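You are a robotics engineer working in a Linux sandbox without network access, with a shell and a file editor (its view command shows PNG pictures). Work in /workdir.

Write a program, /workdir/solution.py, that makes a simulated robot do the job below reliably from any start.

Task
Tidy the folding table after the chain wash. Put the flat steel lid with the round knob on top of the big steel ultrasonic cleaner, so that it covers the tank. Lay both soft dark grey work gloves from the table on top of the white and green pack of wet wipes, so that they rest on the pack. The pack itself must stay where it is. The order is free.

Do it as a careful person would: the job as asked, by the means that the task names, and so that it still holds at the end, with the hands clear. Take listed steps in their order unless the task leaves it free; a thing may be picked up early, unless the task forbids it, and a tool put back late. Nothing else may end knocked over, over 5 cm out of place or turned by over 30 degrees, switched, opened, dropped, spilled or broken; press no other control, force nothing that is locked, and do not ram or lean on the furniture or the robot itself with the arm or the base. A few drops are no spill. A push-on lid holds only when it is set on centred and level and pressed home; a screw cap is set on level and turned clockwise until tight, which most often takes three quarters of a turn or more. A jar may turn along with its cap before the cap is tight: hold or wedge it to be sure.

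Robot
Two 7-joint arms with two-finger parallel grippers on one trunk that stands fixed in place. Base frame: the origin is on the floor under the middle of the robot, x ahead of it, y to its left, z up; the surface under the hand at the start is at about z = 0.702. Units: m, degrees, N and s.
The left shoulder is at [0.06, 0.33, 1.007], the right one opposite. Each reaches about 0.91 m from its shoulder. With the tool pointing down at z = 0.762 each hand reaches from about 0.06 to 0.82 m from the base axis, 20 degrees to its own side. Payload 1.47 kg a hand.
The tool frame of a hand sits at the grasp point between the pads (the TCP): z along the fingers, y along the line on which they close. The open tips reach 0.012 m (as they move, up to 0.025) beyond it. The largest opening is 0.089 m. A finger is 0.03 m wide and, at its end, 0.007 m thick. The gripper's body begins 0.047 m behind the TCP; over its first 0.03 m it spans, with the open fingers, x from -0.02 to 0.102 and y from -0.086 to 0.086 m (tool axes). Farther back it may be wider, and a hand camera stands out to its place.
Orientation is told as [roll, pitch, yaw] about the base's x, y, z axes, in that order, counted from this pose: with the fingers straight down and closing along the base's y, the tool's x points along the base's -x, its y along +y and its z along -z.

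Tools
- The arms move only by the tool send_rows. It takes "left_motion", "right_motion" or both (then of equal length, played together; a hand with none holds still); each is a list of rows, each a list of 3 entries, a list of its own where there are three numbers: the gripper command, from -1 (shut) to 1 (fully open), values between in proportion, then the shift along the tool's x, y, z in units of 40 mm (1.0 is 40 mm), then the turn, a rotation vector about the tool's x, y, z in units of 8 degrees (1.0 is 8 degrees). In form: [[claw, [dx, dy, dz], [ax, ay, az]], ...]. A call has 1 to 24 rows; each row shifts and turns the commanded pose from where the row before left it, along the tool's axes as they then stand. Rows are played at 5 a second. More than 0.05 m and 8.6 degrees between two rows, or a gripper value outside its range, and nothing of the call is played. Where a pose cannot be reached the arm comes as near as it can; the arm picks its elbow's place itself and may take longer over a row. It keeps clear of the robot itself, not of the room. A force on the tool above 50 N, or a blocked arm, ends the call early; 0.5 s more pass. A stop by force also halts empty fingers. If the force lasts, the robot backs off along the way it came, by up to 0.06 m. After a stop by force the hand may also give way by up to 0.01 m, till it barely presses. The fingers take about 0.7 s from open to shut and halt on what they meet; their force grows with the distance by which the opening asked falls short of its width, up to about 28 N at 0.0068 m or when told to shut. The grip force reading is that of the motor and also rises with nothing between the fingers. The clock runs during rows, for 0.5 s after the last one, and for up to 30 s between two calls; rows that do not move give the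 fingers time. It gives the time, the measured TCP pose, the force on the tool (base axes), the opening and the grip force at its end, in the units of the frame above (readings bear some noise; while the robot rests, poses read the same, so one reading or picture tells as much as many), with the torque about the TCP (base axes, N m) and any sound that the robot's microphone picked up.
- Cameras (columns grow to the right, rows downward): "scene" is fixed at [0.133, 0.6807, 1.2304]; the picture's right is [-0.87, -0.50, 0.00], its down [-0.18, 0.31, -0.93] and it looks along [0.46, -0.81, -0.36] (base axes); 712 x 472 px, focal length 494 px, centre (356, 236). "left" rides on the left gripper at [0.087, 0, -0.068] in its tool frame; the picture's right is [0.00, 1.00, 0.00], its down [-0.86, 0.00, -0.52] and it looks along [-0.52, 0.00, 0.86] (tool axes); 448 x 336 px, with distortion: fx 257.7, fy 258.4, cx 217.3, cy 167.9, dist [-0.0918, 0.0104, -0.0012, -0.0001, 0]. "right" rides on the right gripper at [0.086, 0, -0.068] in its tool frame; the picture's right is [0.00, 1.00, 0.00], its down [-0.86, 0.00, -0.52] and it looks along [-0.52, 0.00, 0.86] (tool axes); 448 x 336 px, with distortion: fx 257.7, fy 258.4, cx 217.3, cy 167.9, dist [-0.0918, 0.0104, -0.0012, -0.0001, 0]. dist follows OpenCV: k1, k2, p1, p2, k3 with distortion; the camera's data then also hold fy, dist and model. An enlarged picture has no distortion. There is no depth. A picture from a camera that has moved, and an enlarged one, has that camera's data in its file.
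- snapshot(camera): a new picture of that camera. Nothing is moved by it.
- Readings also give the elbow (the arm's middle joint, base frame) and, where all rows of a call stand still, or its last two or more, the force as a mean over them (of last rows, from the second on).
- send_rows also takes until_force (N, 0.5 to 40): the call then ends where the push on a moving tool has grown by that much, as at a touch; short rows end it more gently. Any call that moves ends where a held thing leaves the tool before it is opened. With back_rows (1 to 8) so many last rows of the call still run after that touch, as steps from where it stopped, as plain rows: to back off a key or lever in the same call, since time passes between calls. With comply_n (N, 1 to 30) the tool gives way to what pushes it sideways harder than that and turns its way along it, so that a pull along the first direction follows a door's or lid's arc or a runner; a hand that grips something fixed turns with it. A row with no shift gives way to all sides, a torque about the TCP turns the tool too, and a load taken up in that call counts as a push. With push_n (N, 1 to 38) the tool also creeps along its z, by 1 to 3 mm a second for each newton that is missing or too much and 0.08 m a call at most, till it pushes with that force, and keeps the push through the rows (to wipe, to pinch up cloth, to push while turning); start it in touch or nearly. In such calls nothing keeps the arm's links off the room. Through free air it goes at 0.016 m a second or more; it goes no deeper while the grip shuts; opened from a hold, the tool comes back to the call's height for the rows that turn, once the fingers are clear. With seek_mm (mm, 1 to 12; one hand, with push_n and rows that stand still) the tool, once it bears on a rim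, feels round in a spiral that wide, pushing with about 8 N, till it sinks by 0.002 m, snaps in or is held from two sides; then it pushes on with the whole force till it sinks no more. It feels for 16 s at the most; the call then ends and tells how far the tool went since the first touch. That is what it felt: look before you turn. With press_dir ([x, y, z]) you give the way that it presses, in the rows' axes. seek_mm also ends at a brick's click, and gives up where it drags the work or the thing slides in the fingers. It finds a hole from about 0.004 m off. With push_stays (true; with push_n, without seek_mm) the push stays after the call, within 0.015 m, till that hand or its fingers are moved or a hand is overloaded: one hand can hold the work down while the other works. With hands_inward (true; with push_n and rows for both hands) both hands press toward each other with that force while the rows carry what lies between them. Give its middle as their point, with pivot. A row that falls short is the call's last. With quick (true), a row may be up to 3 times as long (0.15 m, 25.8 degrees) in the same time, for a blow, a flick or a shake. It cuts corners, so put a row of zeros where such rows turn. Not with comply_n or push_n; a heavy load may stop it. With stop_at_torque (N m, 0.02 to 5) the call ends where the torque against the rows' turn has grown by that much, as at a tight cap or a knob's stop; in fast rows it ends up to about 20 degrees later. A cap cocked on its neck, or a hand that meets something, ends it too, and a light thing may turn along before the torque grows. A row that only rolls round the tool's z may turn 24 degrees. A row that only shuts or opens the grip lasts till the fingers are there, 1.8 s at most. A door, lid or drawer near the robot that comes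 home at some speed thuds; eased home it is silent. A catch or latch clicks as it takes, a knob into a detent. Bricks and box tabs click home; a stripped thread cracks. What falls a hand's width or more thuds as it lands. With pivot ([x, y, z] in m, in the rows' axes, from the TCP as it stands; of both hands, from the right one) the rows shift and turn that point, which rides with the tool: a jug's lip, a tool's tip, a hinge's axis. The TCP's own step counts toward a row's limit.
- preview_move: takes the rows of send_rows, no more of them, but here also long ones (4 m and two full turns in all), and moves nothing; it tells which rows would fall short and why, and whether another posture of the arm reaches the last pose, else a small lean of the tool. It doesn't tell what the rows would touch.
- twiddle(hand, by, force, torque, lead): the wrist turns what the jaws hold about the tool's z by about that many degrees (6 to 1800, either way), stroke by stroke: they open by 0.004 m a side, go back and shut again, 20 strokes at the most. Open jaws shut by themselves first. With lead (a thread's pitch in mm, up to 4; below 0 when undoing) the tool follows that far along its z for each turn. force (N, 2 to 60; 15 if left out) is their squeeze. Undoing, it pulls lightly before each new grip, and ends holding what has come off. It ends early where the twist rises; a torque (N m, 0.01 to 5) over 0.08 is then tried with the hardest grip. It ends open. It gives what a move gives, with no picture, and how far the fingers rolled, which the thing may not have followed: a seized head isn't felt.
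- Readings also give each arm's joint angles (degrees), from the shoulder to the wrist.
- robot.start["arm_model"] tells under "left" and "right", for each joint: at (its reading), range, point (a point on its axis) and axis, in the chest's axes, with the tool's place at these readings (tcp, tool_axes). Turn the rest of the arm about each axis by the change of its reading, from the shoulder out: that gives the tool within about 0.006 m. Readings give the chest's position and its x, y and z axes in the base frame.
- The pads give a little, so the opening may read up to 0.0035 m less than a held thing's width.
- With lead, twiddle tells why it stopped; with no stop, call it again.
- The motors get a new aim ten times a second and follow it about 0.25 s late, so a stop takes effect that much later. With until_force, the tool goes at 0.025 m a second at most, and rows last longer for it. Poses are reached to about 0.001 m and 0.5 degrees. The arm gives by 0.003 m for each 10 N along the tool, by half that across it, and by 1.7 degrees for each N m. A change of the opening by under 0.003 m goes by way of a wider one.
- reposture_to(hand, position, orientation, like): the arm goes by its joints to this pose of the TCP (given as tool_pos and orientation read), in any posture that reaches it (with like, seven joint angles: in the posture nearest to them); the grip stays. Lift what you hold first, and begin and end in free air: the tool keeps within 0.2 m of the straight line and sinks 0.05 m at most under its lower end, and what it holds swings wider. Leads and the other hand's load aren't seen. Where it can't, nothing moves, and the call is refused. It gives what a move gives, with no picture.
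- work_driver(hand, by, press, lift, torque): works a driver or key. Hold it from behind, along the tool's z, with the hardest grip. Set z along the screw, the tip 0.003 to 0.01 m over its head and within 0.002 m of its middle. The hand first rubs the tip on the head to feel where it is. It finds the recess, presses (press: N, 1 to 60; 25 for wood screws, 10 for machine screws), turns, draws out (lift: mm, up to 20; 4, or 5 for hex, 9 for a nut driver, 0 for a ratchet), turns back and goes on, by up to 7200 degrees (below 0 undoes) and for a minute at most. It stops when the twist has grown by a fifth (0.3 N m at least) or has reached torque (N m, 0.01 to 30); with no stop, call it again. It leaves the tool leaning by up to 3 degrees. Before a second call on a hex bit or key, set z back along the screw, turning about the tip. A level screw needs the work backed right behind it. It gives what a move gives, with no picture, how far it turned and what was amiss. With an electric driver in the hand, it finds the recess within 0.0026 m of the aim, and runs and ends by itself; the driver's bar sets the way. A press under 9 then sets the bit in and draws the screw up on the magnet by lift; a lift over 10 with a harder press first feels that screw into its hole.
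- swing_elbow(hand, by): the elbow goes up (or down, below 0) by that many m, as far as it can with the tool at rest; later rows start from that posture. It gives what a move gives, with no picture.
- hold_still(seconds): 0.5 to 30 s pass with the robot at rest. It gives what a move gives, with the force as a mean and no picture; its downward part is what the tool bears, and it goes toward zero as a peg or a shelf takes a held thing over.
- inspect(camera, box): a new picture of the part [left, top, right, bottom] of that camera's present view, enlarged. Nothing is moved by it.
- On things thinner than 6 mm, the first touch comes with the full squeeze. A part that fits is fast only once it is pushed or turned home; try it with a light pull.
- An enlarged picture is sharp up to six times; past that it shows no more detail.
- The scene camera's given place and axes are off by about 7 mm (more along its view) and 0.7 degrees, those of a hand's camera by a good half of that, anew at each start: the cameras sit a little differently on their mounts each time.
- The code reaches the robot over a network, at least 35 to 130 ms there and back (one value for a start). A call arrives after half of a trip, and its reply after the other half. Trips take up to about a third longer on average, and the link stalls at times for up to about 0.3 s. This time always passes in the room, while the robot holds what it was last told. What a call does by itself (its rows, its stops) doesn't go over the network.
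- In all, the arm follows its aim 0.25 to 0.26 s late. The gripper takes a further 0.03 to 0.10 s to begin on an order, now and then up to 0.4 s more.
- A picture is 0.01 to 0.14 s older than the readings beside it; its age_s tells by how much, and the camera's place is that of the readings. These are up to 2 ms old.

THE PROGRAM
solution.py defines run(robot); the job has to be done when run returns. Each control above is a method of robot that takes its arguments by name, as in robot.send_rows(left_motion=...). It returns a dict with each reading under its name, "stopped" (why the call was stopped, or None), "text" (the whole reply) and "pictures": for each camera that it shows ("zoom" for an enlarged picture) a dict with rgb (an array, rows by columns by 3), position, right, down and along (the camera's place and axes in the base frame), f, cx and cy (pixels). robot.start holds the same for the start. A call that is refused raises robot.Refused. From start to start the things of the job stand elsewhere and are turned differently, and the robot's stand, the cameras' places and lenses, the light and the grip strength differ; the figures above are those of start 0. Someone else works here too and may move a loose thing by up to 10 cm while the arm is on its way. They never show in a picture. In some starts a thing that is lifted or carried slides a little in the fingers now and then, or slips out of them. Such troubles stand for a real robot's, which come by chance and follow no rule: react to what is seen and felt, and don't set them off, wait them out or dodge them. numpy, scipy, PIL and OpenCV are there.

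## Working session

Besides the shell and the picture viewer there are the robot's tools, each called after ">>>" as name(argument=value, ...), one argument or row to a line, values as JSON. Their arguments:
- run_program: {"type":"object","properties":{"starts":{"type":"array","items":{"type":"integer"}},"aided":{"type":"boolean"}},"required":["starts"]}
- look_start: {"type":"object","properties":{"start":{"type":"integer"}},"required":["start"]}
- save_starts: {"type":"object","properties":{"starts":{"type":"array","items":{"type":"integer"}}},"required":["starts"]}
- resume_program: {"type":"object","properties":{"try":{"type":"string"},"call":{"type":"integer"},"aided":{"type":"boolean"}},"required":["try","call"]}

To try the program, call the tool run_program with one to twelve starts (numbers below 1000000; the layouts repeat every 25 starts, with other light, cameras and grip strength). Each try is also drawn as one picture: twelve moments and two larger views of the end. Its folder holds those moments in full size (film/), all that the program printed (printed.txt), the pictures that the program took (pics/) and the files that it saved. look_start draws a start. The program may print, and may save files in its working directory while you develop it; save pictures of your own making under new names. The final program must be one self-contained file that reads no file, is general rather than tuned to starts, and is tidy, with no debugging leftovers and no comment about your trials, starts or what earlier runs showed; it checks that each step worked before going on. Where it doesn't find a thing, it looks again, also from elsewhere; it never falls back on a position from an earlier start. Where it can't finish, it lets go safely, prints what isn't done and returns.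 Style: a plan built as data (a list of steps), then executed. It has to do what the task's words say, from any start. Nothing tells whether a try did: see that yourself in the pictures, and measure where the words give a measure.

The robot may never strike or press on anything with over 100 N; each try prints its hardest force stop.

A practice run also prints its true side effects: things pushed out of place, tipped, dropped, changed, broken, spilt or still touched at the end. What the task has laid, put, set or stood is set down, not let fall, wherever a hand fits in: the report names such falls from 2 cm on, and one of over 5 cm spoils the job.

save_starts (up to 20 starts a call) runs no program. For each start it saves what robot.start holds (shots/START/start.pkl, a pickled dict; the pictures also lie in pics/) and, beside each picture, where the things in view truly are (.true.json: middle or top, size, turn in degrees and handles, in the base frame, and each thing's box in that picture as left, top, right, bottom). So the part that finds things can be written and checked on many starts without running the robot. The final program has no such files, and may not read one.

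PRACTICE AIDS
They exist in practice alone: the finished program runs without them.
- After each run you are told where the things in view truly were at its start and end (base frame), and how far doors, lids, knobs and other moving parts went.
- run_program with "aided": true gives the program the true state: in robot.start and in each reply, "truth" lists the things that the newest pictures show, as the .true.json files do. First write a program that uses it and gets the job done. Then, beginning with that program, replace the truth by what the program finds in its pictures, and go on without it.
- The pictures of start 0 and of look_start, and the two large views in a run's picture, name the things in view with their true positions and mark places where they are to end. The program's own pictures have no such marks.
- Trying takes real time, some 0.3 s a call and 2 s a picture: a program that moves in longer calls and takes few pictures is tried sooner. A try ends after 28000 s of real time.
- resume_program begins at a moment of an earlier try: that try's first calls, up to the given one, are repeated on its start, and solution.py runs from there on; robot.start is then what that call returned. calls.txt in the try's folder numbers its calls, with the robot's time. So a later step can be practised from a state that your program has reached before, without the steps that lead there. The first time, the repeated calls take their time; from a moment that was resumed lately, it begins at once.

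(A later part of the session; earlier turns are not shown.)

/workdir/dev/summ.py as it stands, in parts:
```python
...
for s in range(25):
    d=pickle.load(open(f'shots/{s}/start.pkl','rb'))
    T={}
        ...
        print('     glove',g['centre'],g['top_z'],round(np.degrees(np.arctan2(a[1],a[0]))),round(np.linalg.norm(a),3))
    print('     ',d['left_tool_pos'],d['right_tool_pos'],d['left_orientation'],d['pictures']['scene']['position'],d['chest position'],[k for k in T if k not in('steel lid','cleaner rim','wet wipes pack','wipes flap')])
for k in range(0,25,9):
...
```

View /workdir/dev/sc0.png

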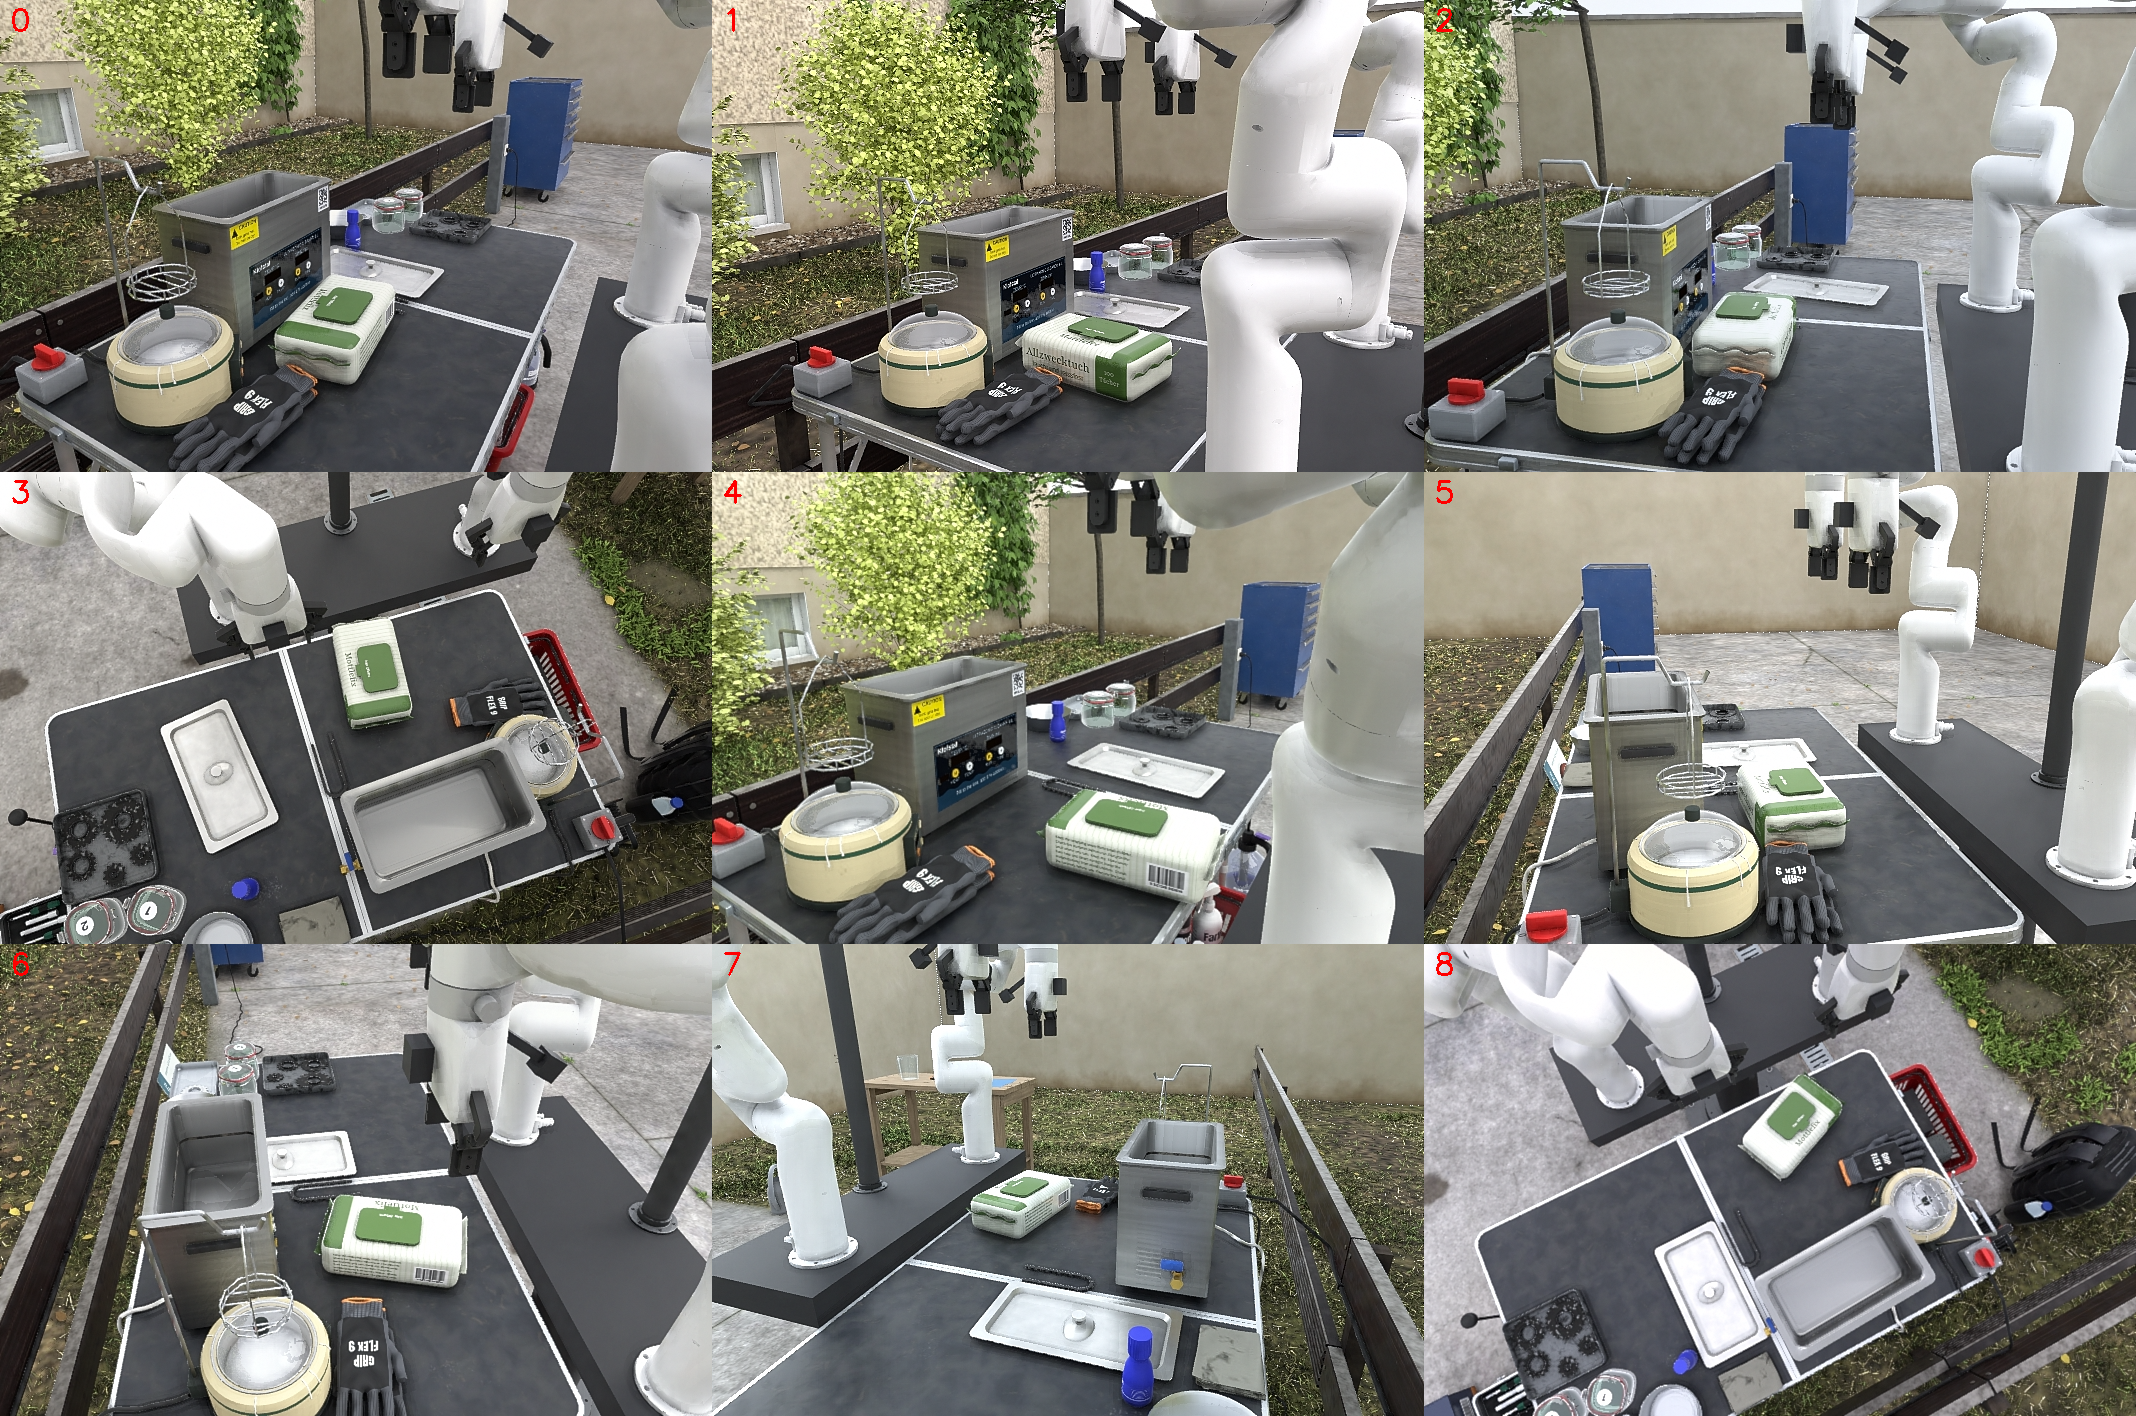

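```bash
cd /workdir; cat > dev/hands.py <<'E'
import json,pickle,numpy as np,cv2
for cam in ['left','right']:
  for k in (0,12):
    ims=[]
    for s in range(k,k+12):
        im=pickle.load(open(f'shots/{s}/start.pkl','rb'))['pictures'][cam]['rgb'][:,:,::-1].copy()
        cv2.putText(im,str(s),(10,30),0,1,(0,0,255),2)
        ims.append(im)
    cv2.imwrite(f'dev/h_{cam}{k}.png',np.vstack([np.hstack(ims[i:i+4]) for i in (0,4,8)]))
for s in range(25):
    d=pickle.load(open(f'shots/{s}/start.pkl','rb'))
    print(s,[(c,p['rgb'].shape,p['f'],p['cx'],p['cy'],p.get('dist'),p.get('model')) for c,p in d['pictures'].items()])
E
python3 dev/hands.py
```

```text
0 [('scene', (472, 712, 3), 493.8, 356.0, 236.0, None, None), ('right', (336, 448, 3), 257.7, 217.3, 167.9, array([-0.0918,  0.0104, -0.0012, -0.0001,  0.    ]), 'radial'), ('left', (336, 448, 3), 257.7, 217.3, 167.9, array([-0.0918,  0.0104, -0.0012, -0.0001,  0.    ]), 'radial')]
1 [('scene', (472, 712, 3), 648.4, 356.0, 236.0, None, None), ('right', (336, 448, 3), 257.7, 217.3, 167.9, array([-0.0918,  0.0104, -0.0012, -0.0001,  0.    ]), 'radial'), ('left', (336, 448, 3), 257.7, 217.3, 167.9, array([-0.0918,  0.0104, -0.0012, -0.0001,  0.    ]), 'radial')]
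2 [('scene', (472, 712, 3), 648.4, 356.0, 236.0, None, None), ('right', (336, 448, 3), 257.7, 217.3, 167.9, array([-0.0918,  0.0104, -0.0012, -0.0001,  0.    ]), 'radial'), ('left', (336, 448, 3), 257.7, 217.3, 167.9, array([-0.0918,  0.0104, -0.0012, -0.0001,  0.    ]), 'radial')]
3 [('scene', (472, 712, 3), 501.1, 356.0, 236.0, None, None), ('right', (336, 448, 3), 257.7, 217.3, 167.9, array([-0.0918,  0.0104, -0.0012, -0.0001,  0.    ]), 'radial'), ('left', (336, 448, 3), 257.7, 217.3, 167.9, array([-0.0918,  0.0104, -0.0012, -0.0001,  0.    ]), 'radial')]
4 [('scene', (472, 712, 3), 515.0, 356.0, 236.0, None, None), ('right', (336, 448, 3), 257.7, 217.3, 167.9, array([-0.0918,  0.0104, -0.0012, -0.0001,  0.    ]), 'radial'), ('left', (336, 448, 3), 257.7, 217.3, 167.9, array([-0.0918,  0.0104, -0.0012, -0.0001,  0.    ]), 'radial')]
5 [('scene', (472, 712, 3), 648.4, 356.0, 236.0, None, None), ('right', (336, 448, 3), 257.7, 217.3, 167.9, array([-0.0918,  0.0104, -0.0012, -0.0001,  0.    ]), 'radial'), ('left', (336, 448, 3), 257.7, 217.3, 167.9, array([-0.0918,  0.0104, -0.0012, -0.0001,  0.    ]), 'radial')]
6 [('scene', (472, 712, 3), 536.5, 356.0, 236.0, None, None), ('right', (336, 448, 3), 257.7, 217.3, 167.9, array([-0.0918,  0.0104, -0.0012, -0.0001,  0.    ]), 'radial'), ('left', (336, 448, 3), 257.7, 217.3, 167.9, array([-0.0918,  0.0104, -0.0012, -0.0001,  0.    ]), 'radial')]
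7 [('scene', (472, 712, 3), 470.6, 356.0, 236.0, None, None), ('right', (336, 448, 3), 257.7, 217.3, 167.9, array([-0.0918,  0.0104, -0.0012, -0.0001,  0.    ]), 'radial'), ('left', (336, 448, 3), 257.7, 217.3, 167.9, array([-0.0918,  0.0104, -0.0012, -0.0001,  0.    ]), 'radial')]
8 [('scene', (472, 712, 3), 456.9, 356.0, 236.0, None, None), ('right', (336, 448, 3), 257.7, 217.3, 167.9, array([-0.0918,  0.0104, -0.0012, -0.0001,  0.    ]), 'radial'), ('left', (336, 448, 3), 257.7, 217.3, 167.9, array([-0.0918,  0.0104, -0.0012, -0.0001,  0.    ]), 'radial')]
9 [('scene', (472, 712, 3), 553.9, 356.0, 236.0, None, None), ('right', (336, 448, 3), 257.7, 217.3, 167.9, array([-0.0918,  0.0104, -0.0012, -0.0001,  0.    ]), 'radial'), ('left', (336, 448, 3), 257.7, 217.3, 167.9, array([-0.0918,  0.0104, -0.0012, -0.0001,  0.    ]), 'radial')]
10 [('scene', (472, 712, 3), 511.6, 356.0, 236.0, None, None), ('right', (336, 448, 3), 257.7, 217.3, 167.9, array([-0.0918,  0.0104, -0.0012, -0.0001,  0.    ]), 'radial'), ('left', (336, 448, 3), 257.7, 217.3, 167.9, array([-0.0918,  0.0104, -0.0012, -0.0001,  0.    ]), 'radial')]
11 [('scene', (472, 712, 3), 575.8, 356.0, 236.0, None, None), ('right', (336, 448, 3), 257.7, 217.3, 167.9, array([-0.0918,  0.0104, -0.0012, -0.0001,  0.    ]), 'radial'), ('left', (336, 448, 3), 257.7, 217.3, 167.9, array([-0.0918,  0.0104, -0.0012, -0.0001,  0.    ]), 'radial')]
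12 [('scene', (472, 712, 3), 549.2, 356.0, 236.0, None, None), ('right', (336, 448, 3), 257.7, 217.3, 167.9, array([-0.0918,  0.0104, -0.0012, -0.0001,  0.    ]), 'radial'), ('left', (336, 448, 3), 257.7, 217.3, 167.9, array([-0.0918,  0.0104, -0.0012, -0.0001,  0.    ]), 'radial')]
13 [('scene', (472, 712, 3), 568.4, 356.0, 236.0, None, None), ('right', (336, 448, 3), 257.7, 217.3, 167.9, array([-0.0918,  0.0104, -0.0012, -0.0001,  0.    ]), 'radial'), ('left', (336, 448, 3), 257.7, 217.3, 167.9, array([-0.0918,  0.0104, -0.0012, -0.0001,  0.    ]), 'radial')]
14 [('scene', (472, 712, 3), 492.5, 356.0, 236.0, None, None), ('right', (336, 448, 3), 257.7, 217.3, 167.9, array([-0.0918,  0.0104, -0.0012, -0.0001,  0.    ]), 'radial'), ('left', (336, 448, 3), 257.7, 217.3, 167.9, array([-0.0918,  0.0104, -0.0012, -0.0001,  0.    ]), 'radial')]
15 [('scene', (472, 712, 3), 467.3, 356.0, 236.0, None, None), ('right', (336, 448, 3), 257.7, 217.3, 167.9, array([-0.0918,  0.0104, -0.0012, -0.0001,  0.    ]), 'radial'), ('left', (336, 448, 3), 257.7, 217.3, 167.9, array([-0.0918,  0.0104, -0.0012, -0.0001,  0.    ]), 'radial')]
16 [('scene', (472, 712, 3), 492.2, 356.0, 236.0, None, None), ('right', (336, 448, 3), 257.7, 217.3, 167.9, array([-0.0918,  0.0104, -0.0012, -0.0001,  0.    ]), 'radial'), ('left', (336, 448, 3), 257.7, 217.3, 167.9, array([-0.0918,  0.0104, -0.0012, -0.0001,  0.    ]), 'radial')]
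17 [('scene', (472, 712, 3), 478.9, 356.0, 236.0, None, None), ('right', (336, 448, 3), 257.7, 217.3, 167.9, array([-0.0918,  0.0104, -0.0012, -0.0001,  0.    ]), 'radial'), ('left', (336, 448, 3), 257.7, 217.3, 167.9, array([-0.0918,  0.0104, -0.0012, -0.0001,  0.    ]), 'radial')]
18 [('scene', (472, 712, 3), 648.4, 356.0, 236.0, None, None), ('right', (336, 448, 3), 257.7, 217.3, 167.9, array([-0.0918,  0.0104, -0.0012, -0.0001,  0.    ]), 'radial'), ('left', (336, 448, 3), 257.7, 217.3, 167.9, array([-0.0918,  0.0104, -0.0012, -0.0001,  0.    ]), 'radial')]
19 [('scene', (472, 712, 3), 648.4, 356.0, 236.0, None, None), ('right', (336, 448, 3), 257.7, 217.3, 167.9, array([-0.0918,  0.0104, -0.0012, -0.0001,  0.    ]), 'radial'), ('left', (336, 448, 3), 257.7, 217.3, 167.9, array([-0.0918,  0.0104, -0.0012, -0.0001,  0.    ]), 'radial')]
20 [('scene', (472, 712, 3), 531.1, 356.0, 236.0, None, None), ('right', (336, 448, 3), 257.7, 217.3, 167.9, array([-0.0918,  0.0104, -0.0012, -0.0001,  0.    ]), 'radial'), ('left', (336, 448, 3), 257.7, 217.3, 167.9, array([-0.0918,  0.0104, -0.0012, -0.0001,  0.    ]), 'radial')]
21 [('scene', (472, 712, 3), 486.7, 356.0, 236.0, None, None), ('right', (336, 448, 3), 257.7, 217.3, 167.9, array([-0.0918,  0.0104, -0.0012, -0.0001,  0.    ]), 'radial'), ('left', (336, 448, 3), 257.7, 217.3, 167.9, array([-0.0918,  0.0104, -0.0012, -0.0001,  0.    ]), 'radial')]
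22 [('scene', (472, 712, 3), 648.4, 356.0, 236.0, None, None), ('right', (336, 448, 3), 257.7, 217.3, 167.9, array([-0.0918,  0.0104, -0.0012, -0.0001,  0.    ]), 'radial'), ('left', (336, 448, 3), 257.7, 217.3, 167.9, array([-0.0918,  0.0104, -0.0012, -0.0001,  0.    ]), 'radial')]
23 [('scene', (472, 712, 3), 648.4, 356.0, 236.0, None, None), ('right', (336, 448, 3), 257.7, 217.3, 167.9, array([-0.0918,  0.0104, -0.0012, -0.0001,  0.    ]), 'radial'), ('left', (336, 448, 3), 257.7, 217.3, 167.9, array([-0.0918,  0.0104, -0.0012, -0.0001,  0.    ]), 'radial')]
24 [('scene', (472, 712, 3), 434.4, 356.0, 236.0, None, None), ('right', (336, 448, 3), 257.7, 217.3, 167.9, array([-0.0918,  0.0104, -0.0012, -0.0001,  0.    ]), 'radial'), ('left', (336, 448, 3), 257.7, 217.3, 167.9, array([-0.0918,  0.0104, -0.0012, -0.0001,  0.    ]), 'radial')]
```

View /workdir/dev/h_left0.png

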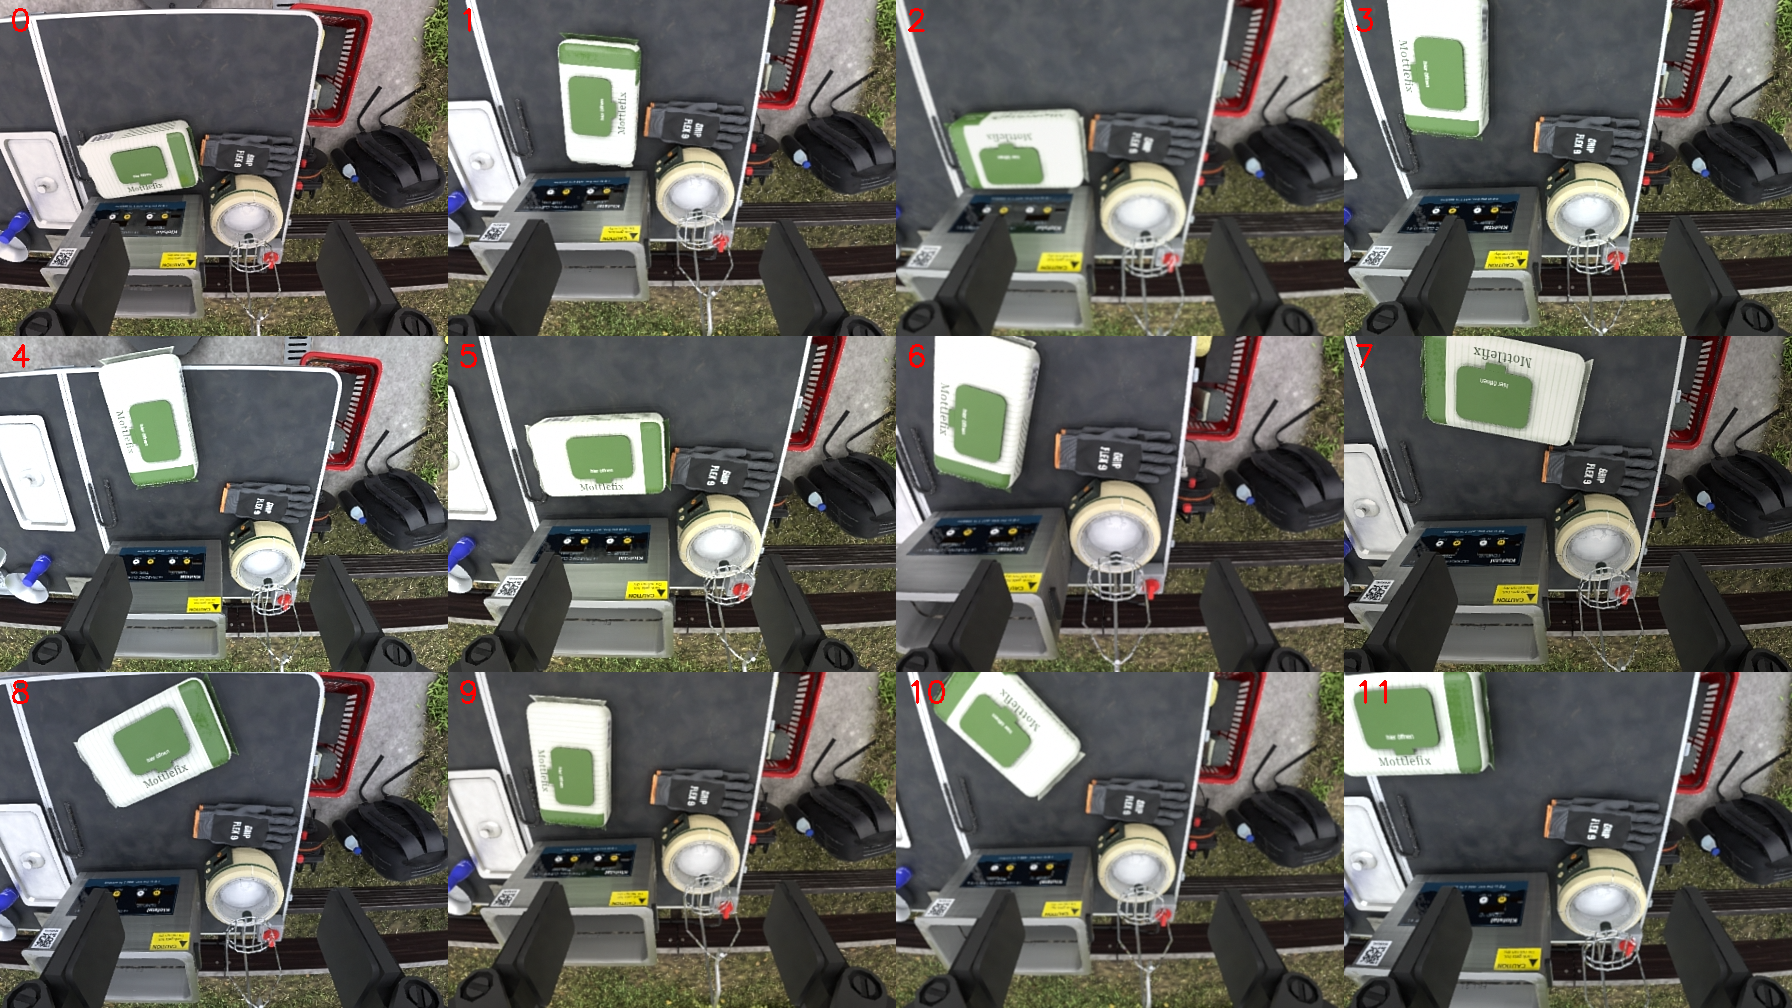

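View /workdir/dev/h_right12.png

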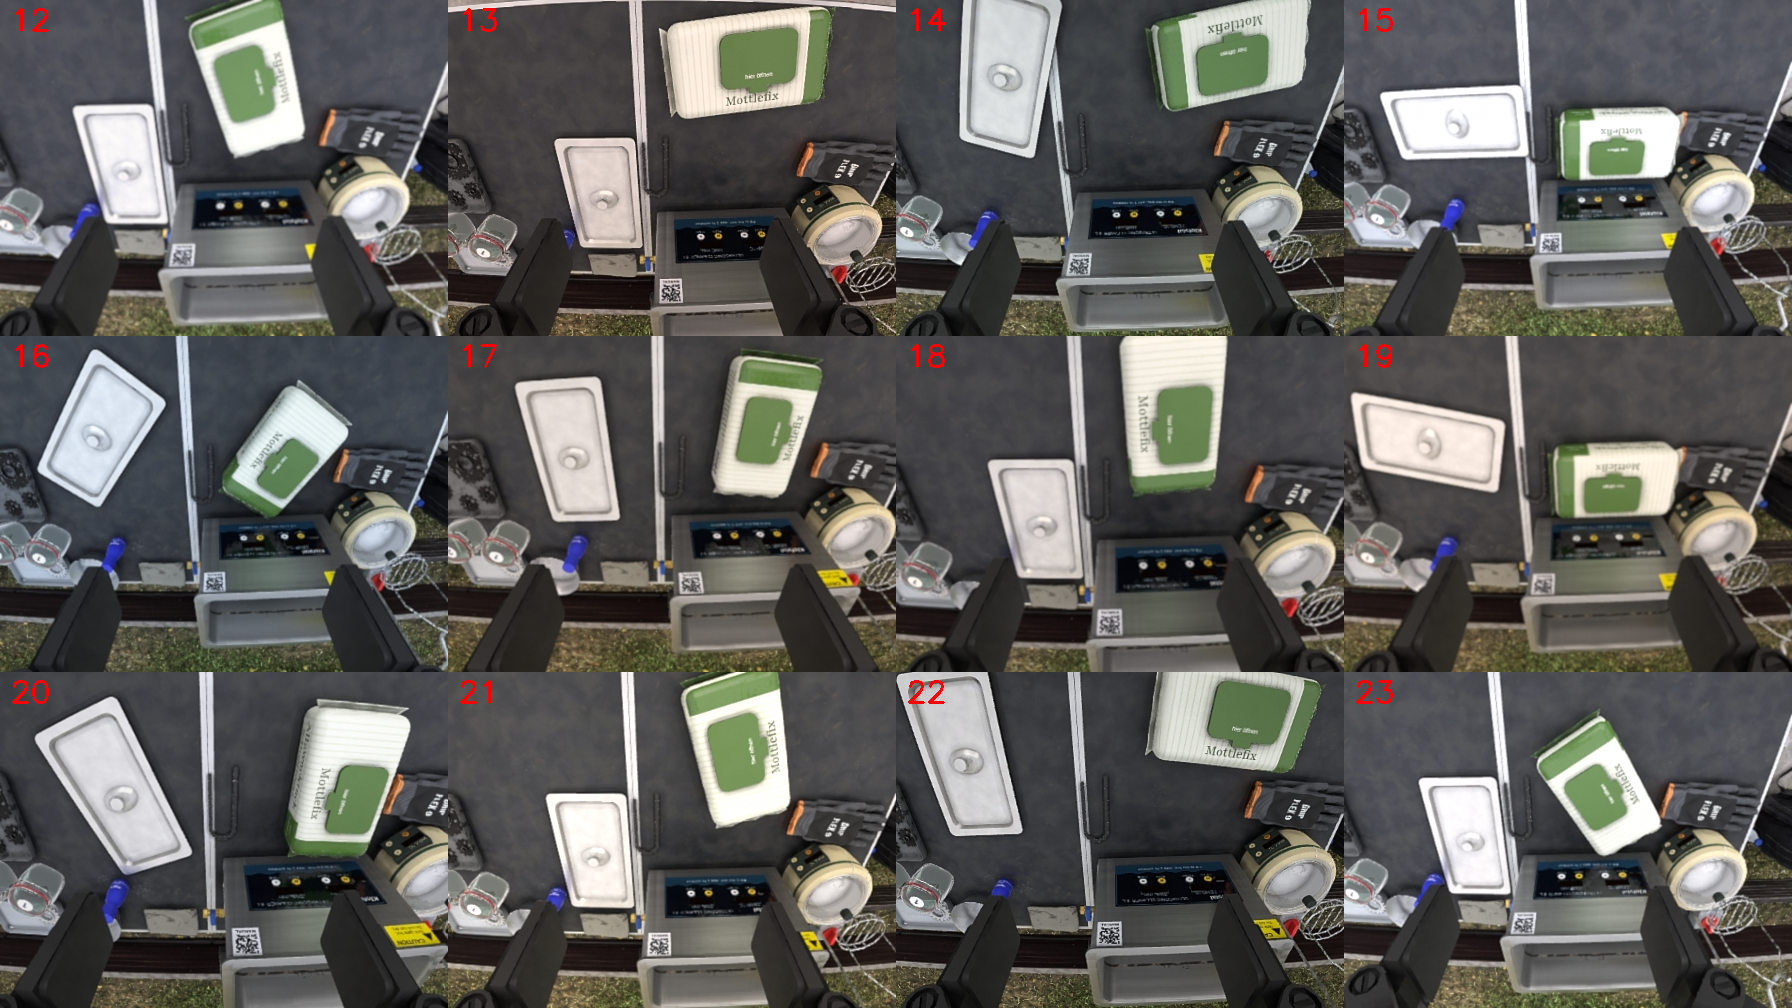

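```bash
cd /workdir; cat > dev/base.py <<'E'
import math, pickle, time
import numpy as np, cv2
from scipy.spatial.transform import Rotation as Rot
R0=np.diag([-1.,1.,-1.])
def R_of(rpy): return Rot.from_euler('xyz',rpy,degrees=True).as_matrix()@R0
def rpy_of(R): return Rot.from_matrix(R@R0).as_euler('xyz',degrees=True)
def Rz(a): return Rot.from_euler('z',a,degrees=True).as_matrix()
def Ry(a): return Rot.from_euler('y',a,degrees=True).as_matrix()
def lean(az,tilt):
    # tool points toward azimuth az, tilted from the vertical, camera on the upper side
    return Rz(az)@Ry(-tilt)@Rz(180)@R0
def lean0(az,tilt):
    return Rz(az)@Ry(-tilt)@R0
class B:
    def __init__(s,robot):
        s.r=robot; s.last=robot.start; s.grip={'left':1.,'right':1.}; s.n=0
    def pose(s,h): return np.array(s.last[h+'_tool_pos']),R_of(s.last[h+'_orientation'])
    def rows(s,h,wps,step=0.04,turn=8.,g=None):
        p,R=s.pose(h); rows=[]
        g=s.grip[h] if g is None else g
        for p1,R1 in wps:
            p1=np.array(p1,float); R1=R if R1 is None else R1
            rv=Rot.from_matrix(R.T@R1).as_rotvec(degrees=True)
            n=max(1,int(math.ceil(max(np.linalg.norm(p1-p)/step,np.linalg.norm(rv)/turn))))
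            d=(p1-p)/n
            for i in range(n):
                rows.append([g,list(map(float,R.T@d/0.04)),list(map(float,rv/n/8))])
                R=R@Rot.from_rotvec(rv/n,degrees=True).as_matrix()
            p=p1
        return rows
    def send(s,h,rows,**kw):
        for i in range(0,len(rows),24):
            s.last=s.r.send_rows(**{h+'_motion':rows[i:i+24]},**kw)
            if s.last['stopped']: break
        s.show(h)
        return s.last
    def show(s,h):
        L=s.last
        print(h,L['time_s'],L[h+'_tool_pos'],L[h+'_orientation'],'F',L[h+'_ft_force'],'T',L[h+'_wrist_torque'],'w',L[h+'_gripper_width'],L[h+'_grasp_force'],'q',L[h+'_joint angles'],L['stopped'],list(L.get('pictures',{})))
    def go(s,h,p,R=None,step=0.04,turn=8.,**kw):
        return s.send(h,s.rows(h,[(p,R)],step,turn),**kw)
    def claw(s,h,g,n=2,**kw):
        s.grip[h]=g
        return s.send(h,[[g,[0,0,0],[0,0,0]]]*n,**kw)
    def rep(s,h,p,R,like=None):
        kw={} if like is None else {'like':list(map(float,like))}
        s.last=s.r.reposture_to(hand=h,position=list(map(float,p)),orientation=list(map(float,rpy_of(R))),**kw); s.show(h)
    def snap(s,c,name=None):
        r=s.r.snapshot(camera=c); 
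        if name: pickle.dump(r,open(name+'.pkl','wb'))
        return r
    def zoom(s,c,box,name=None):
        r=s.r.inspect(camera=c,box=box)
        if name: pickle.dump(r,open(name+'.pkl','wb'))
        return r
def truth(r,name): return [t for t in r['truth'] if t['name']==name]
E
cat > dev/e1.py <<'E'
def run(robot):
    b=B(robot)
    print(type(robot.start['truth']), robot.start['truth'])
    t=time.time()
    r=b.go('right',[0.45,-0.35,1.05],lean0(0,0)); print(time.time()-t); print(r['text']); print(r.keys())
    r=b.snap('right'); print(r['text'],r.keys())
    r=b.go('right',[0.60,-0.30,0.85],lean0(0,0))
    b.snap('right')
    r=b.zoom('right',[150,100,300,220]); print(r['text'],{k:(v if k!='rgb' else v.shape) for k,v in r['pictures']['zoom'].items()})
    r=b.go('right',[0.50,-0.30,0.82],lean0(0,20))
    b.snap('right')
    r=b.zoom('right',[180,100,260,180])
    b.go('right',[0.45,-0.35,1.15],lean0(0,0))
    r=robot.preview_move(right_motion=b.rows('right',[([0.768,-0.011,1.0],lean0(0,0))],step=0.2,turn=30)); print(r)
    b.go('left',[0.50,0.25,0.92],lean0(0,0))
    b.snap('left')
    b.zoom('left',[100,80,340,260])
    b.go('left',[0.45,0.25,1.15],lean0(0,0))
    b.go('left',[0.58,0.0,1.2],lean0(0,10))
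    b.snap('left')
    b.zoom('scene',[330,230,450,310])
    b.zoom('scene',[160,350,340,472])
E
cat dev/base.py dev/e1.py > solution.py
```

```text
(no output)
```

>>> run_program(
  starts=[0],
  aided=true,
)

```text
start 0: the program ran to its end; ended at 17 s after 18 calls; force stops 0; side effects: none; picture: runs/003_start0/film.png
truly, at the start (base frame, m): steel lid middle [0.658, -0.299, 0.716], turned -90.0 degrees; cleaner rim top [0.768, -0.011, 0.964], turned -88.0 degrees; work glove middle [0.556, 0.254, 0.726]; wet wipes pack middle [0.558, 0.006, 0.744], turned 100.0 degrees; work glove middle [0.551, 0.262, 0.71]; wipes flap middle [0.546, 0.012, 0.791], turned to -0.0 degrees (shut 0.0, open 150.0)
truly, at the end (base frame, m): steel lid middle [0.658, -0.299, 0.716], turned -90.0 degrees; cleaner rim top [0.768, -0.011, 0.964], turned -88.0 degrees; work glove middle [0.556, 0.254, 0.726]; wet wipes pack middle [0.558, 0.006, 0.744], turned 100.0 degrees; work glove middle [0.551, 0.262, 0.71]; wire dipping basket middle [0.705, 0.259, 0.97], turned -90.0 degrees; wipes flap middle [0.546, 0.012, 0.791], turned to -0.0 degrees (shut 0.0, open 150.0); temperature button middle [0.682, 0.019, 0.802], slid to -0.0 (shut 0.0, open 0.002); heat button middle [0.681, 0.057, 0.802], slid to -0.0 (shut 0.0, open 0.002); run button middle [0.684, -0.038, 0.802], slid to -0.0 (shut 0.0, open 0.002); time button middle [0.685, -0.075, 0.802], slid to -0.0 (shut 0.0, open 0.002); ultrasonic cleaner middle [0.769, -0.029, 0.833], turned -88.0 degrees
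truly, parts that move: wipes flap turns from 0 (shut) to 150 (open) degrees: -0 at the start, -0 to -0 on the way, -0 at the end; twenty-three chain link turns from 0 (shut) to 80 (open) degrees: 0 at the start, 0 to 0 on the way, 0 at the end; three chain link turns from 0 (shut) to 80 (open) degrees: -0 at the start, -0 to -0 on the way, -0 at the end; five chain link turns from 0 (shut) to 80 (open) degrees: -0 at the start, -0 to -0 on the way, -0 at the end; fifteen chain link turns from 0 (shut) to 80 (open) degrees: -0 at the start, -0 to -0 on the way, -0 at the end; thirteen chain link turns from 0 (shut) to 80 (open) degrees: -0 at the start, -0 to -0 on the way, -0 at the end; time button slides from 0 (shut) to 2 (open) mm: -0 at the start, -0 to -0 on the way, -0 at the end; twenty-four chain link turns from 0 (shut) to 80 (open) degrees: -0 at the start, -0 to -0 on the way, -0 at the end
ictures'])
taken dict_keys(['stopped', 'text', 'taken', 'truth', 'pictures'])
right 4.4 [0.6013, -0.3018, 0.8497] [-0.2, 0.1, 0.0] F [0.8, 0.1, 0.9] T [0.01, 0.04, 0.0] w 0.0887 0.0 q [134.3, -35.0, -123.5, 107.3, -34.9, 57.1, -153.8] None []
2.74 times; it has an f, cx and cy of its own {'position': array([ 0.5143, -0.3017,  0.9176]), 'right': array([-3.0e-04,  1.0e+00, -3.2e-03]), 'down': array([0.8568, 0.0019, 0.5157]), 'along': array([ 0.5157, -0.0026, -0.8568]), 'f': 706.2, 'cx': 202.2, 'cy': 188.1, 'age_s': 0.026, 'rgb': (333, 448, 3)}
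right 6.6 [0.5011, -0.2996, 0.8199] [-0.1, -20.2, -0.1] F [-0.2, -0.4, 0.7] T [-0.02, 0.01, 0.04] w 0.0887 0.0 q [111.8, -7.9, -113.4, 148.9, -39.5, 9.9, -145.0] None []
right 10.2 [0.4494, -0.351, 1.1512] [0.3, -0.1, 0.3] F [0.0, -0.2, 0.7] T [0.0, 0.03, -0.02] w 0.0887 0.1 q [65.0, -27.6, -49.1, 101.2, -20.4, 97.0, -163.6] None []
{'stopped': None, 'text': 'right hand would fall short: row 3 (row 3: the arm is stretched; short by 0.132 m and 0.0 degrees; no clear posture reaches the last pose from here)', 'right hand would fall short': 'row 3 (row 3: the arm is stretched; short by 0.132 m and 0.0 degrees; no clear posture reaches the last pose from here)', 'truth': [{'name': 'steel lid', 'centre': [0.658, -0.299, 0.716], 'size': [0.171, 0.326, 0.028], 'yaw': -90.0, 'tilt': 0, 'foot_top_z': [0.702, 0.73], 'handles': [[0.658, -0.299, 0.727]]}, {'name': 'cleaner rim', 'top': [0.768, -0.011, 0.964], 'size': [0.32, 0.176], 'yaw': -88.0}, {'name': 'work glove', 'centre': [0.556, 0.254, 0.726], 'corners': [[0.606, 0.349, 0.72], [0.546, 0.367, 0.724], [0.516, 0.151, 0.727], [0.579, 0.149, 0.723]], 'top_z': 0.737}, {'name': 'wet wipes pack', 'centre': [0.558, 0.006, 0.744], 'size': [0.25, 0.15, 0.084], 'yaw': 100.0, 'tilt': 0, 'foot_top_z': [0.702, 0.786]}, {'name': 'work glove', 'centre': [0.551, 0.262, 0.71], 'corners': [[0.595, 0.36, 0.707], [0.521, 0.366, 0.706], [0.507, 0.165, 0.707], [0.569, 0.155, 0.711]], 'top_z': 0.72}], 'pictures': {}}
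left 12.7 [0.5005, 0.2503, 0.9209] [0.0, 0.2, 0.0] F [1.1, 1.1, 0.2] T [-0.04, -0.01, 0.0] w 0.0887 0.1 q [70.6, -1.9, -59.9, 126.0, -2.0, 55.2, -168.1] None []
left 14.7 [0.4491, 0.2487, 1.1492] [0.0, -0.2, 0.0] F [0.2, -0.5, 0.0] T [0.06, -0.02, 0.0] w 0.0887 0.1 q [68.3, -20.9, -43.8, 100.8, -14.3, 94.3, -154.6] None []
left 17.1 [0.5728, 0.0146, 1.1955] [0.1, -9.4, -0.4] F [0.2, -0.2, 0.2] T [0.01, 0.02, -0.01] w 0.0887 0.0 q [42.0, 42.1, -36.9, 20.9, 23.1, 111.8, -154.7] None []
```

```bash
cd /workdir; ls runs/003_start0 runs/003_start0/pics; cat runs/003_start0/calls.txt | cut -c1-200; head -c 3500 runs/003_start0/printed.txt | tail -c 2200
cat > dev/mont.py <<'E'
import sys,cv2,numpy as np,os
def mont(files,out,cols=3,w=448,h=336):
    ims=[]
    for f in files:
        im=cv2.imread(f) if isinstance(f,str) else f
        s=min(w/im.shape[1],h/im.shape[0]); im=cv2.resize(im,None,fx=s,fy=s,interpolation=cv2.INTER_AREA if s<1 else cv2.INTER_CUBIC)
        c=np.zeros((h,w,3),np.uint8); c[:im.shape[0],:im.shape[1]]=im[:h,:w]
        if isinstance(f,str): cv2.putText(c,os.path.basename(f)[:-4],(4,14),0,0.5,(0,0,255),1)
        ims.append(c)
    while len(ims)%cols: ims.append(np.zeros((h,w,3),np.uint8))
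    cv2.imwrite(out,np.vstack([np.hstack(ims[i:i+cols]) for i in range(0,len(ims),cols)]))
if __name__=='__main__':
    cols=int(sys.argv[1]); w=int(sys.argv[2]); mont(sys.argv[3:],'/workdir/dev/m.png',cols,w,w*3//4)
E
python3 dev/mont.py 3 560 $(ls runs/003_start0/pics/*.png | grep -v 000_)
```

```text
runs/003_start0:
calls.txt
film
film.png
pics
printed.txt
solution.py

runs/003_start0/pics:
000_left.json
000_left.png
000_right.json
000_right.png
000_scene.json
000_scene.png
002_right.json
002_right.png
004_right.json
004_right.png
005_zoom.json
005_zoom.png
008_right.json
008_right.png
009_zoom.json
009_zoom.png
014_left.json
014_left.png
015_zoom.json
015_zoom.png
018_left.json
018_left.png
019_zoom.json
019_zoom.png
020_zoom.json
020_zoom.png
1 2.0 s send_rows
2 2.1 s snapshot
3 4.4 s send_rows
4 4.5 s snapshot
5 4.6 s inspect
6 6.6 s send_rows
7 6.7 s snapshot
8 6.8 s inspect
9 10.2 s send_rows
10 10.3 s preview_move
11 12.7 s send_rows
12 12.8 s snapshot
13 12.9 s inspect
14 14.7 s send_rows
15 17.1 s send_rows
16 17.2 s snapshot
17 17.3 s inspect
18 17.4 s inspect
t_wrist_torque: [-0.01, 0.0, -0.02]
left_gripper_width: 0.0887
left_grasp_force: 0.0
left_joint angles: [68.1, -28.4, -25.9, 99.4, -12.5, 106.2, -138.6]
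left_elbow: [0.0438, 0.427, 1.2844]
right_tool_pos: [0.4498, -0.3495, 1.0497]
right_orientation: [0.2, 0.1, 0.0]
right_ft_force: [0.2, 0.5, 0.3]
right_wrist_torque: [-0.06, 0.01, -0.03]
right_gripper_width: 0.0887
right_grasp_force: 0.0
right_joint angles: [41.1, -22.3, -36.8, 120.5, -13.3, 78.1, -170.8]
right_elbow: [0.0276, -0.3984, 1.2936]
right joints allow a turn about the tool's z of: [360.0, -50.0]
chest position: [-0.0, -0.0001, 1.007]
chest axes: [[1.0, 0.0, 0.0], [0.0, 1.0, -0.0001], [0.0, 0.0001, 1.0]]
dict_keys(['stopped', 'text', 'time_s', 'left_tool_pos', 'left_orientation', 'left_ft_force', 'left_wrist_torque', 'left_gripper_width', 'left_grasp_force', 'left_joint angles', 'left_elbow', 'right_tool_pos', 'right_orientation', 'right_ft_force', 'right_wrist_torque', 'right_gripper_width', 'right_grasp_force', 'right_joint angles', 'right_elbow', "right joints allow a turn about the tool's z of", 'chest position', 'chest axes', 'truth', 'pictures'])
taken dict_keys(['stopped', 'text', 'taken', 'truth', 'pictures'])
right 4.4 [0.6013, -0.3018, 0.8497] [-0.2, 0.1, 0.0] F [0.8, 0.1, 0.9] T [0.01, 0.04, 0.0] w 0.0887 0.0 q [134.3, -35.0, -123.5, 107.3, -34.9, 57.1, -153.8] None []
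2.74 times; it has an f, cx and cy of its own {'position': array([ 0.5143, -0.3017,  0.9176]), 'right': array([-3.0e-04,  1.0e+00, -3.2e-03]), 'down': array([0.8568, 0.0019, 0.5157]), 'along': array([ 0.5157, -0.0026, -0.8568]), 'f': 706.2, 'cx': 202.2, 'cy': 188.1, 'age_s': 0.026, 'rgb': (333, 448, 3)}
right 6.6 [0.5011, -0.2996, 0.8199] [-0.1, -20.2, -0.1] F [-0.2, -0.4, 0.7] T [-0.02, 0.01, 0.04] w 0.0887 0.0 q [111.8, -7.9, -113.4, 148.9, -39.5, 9.9, -145.0] None []
right 10.2 [0.4494, -0.351, 1.1512] [0.3, -0.1, 0.3] F [0.0, -0.2, 0.7] T [0.0, 0.03, -0.02] w 0.0887 0.1 q [65.0, -27.6, -49.1, 101.2, -20.4, 97.0, -163.6] None []
{'stopped': None, 'text': 'right hand would fall short: row 3 (row 3: the arm is stretched; short by 0.132 m and 0.0 degrees; no clear posture reaches the last pose from here)', 'right hand would fal
```

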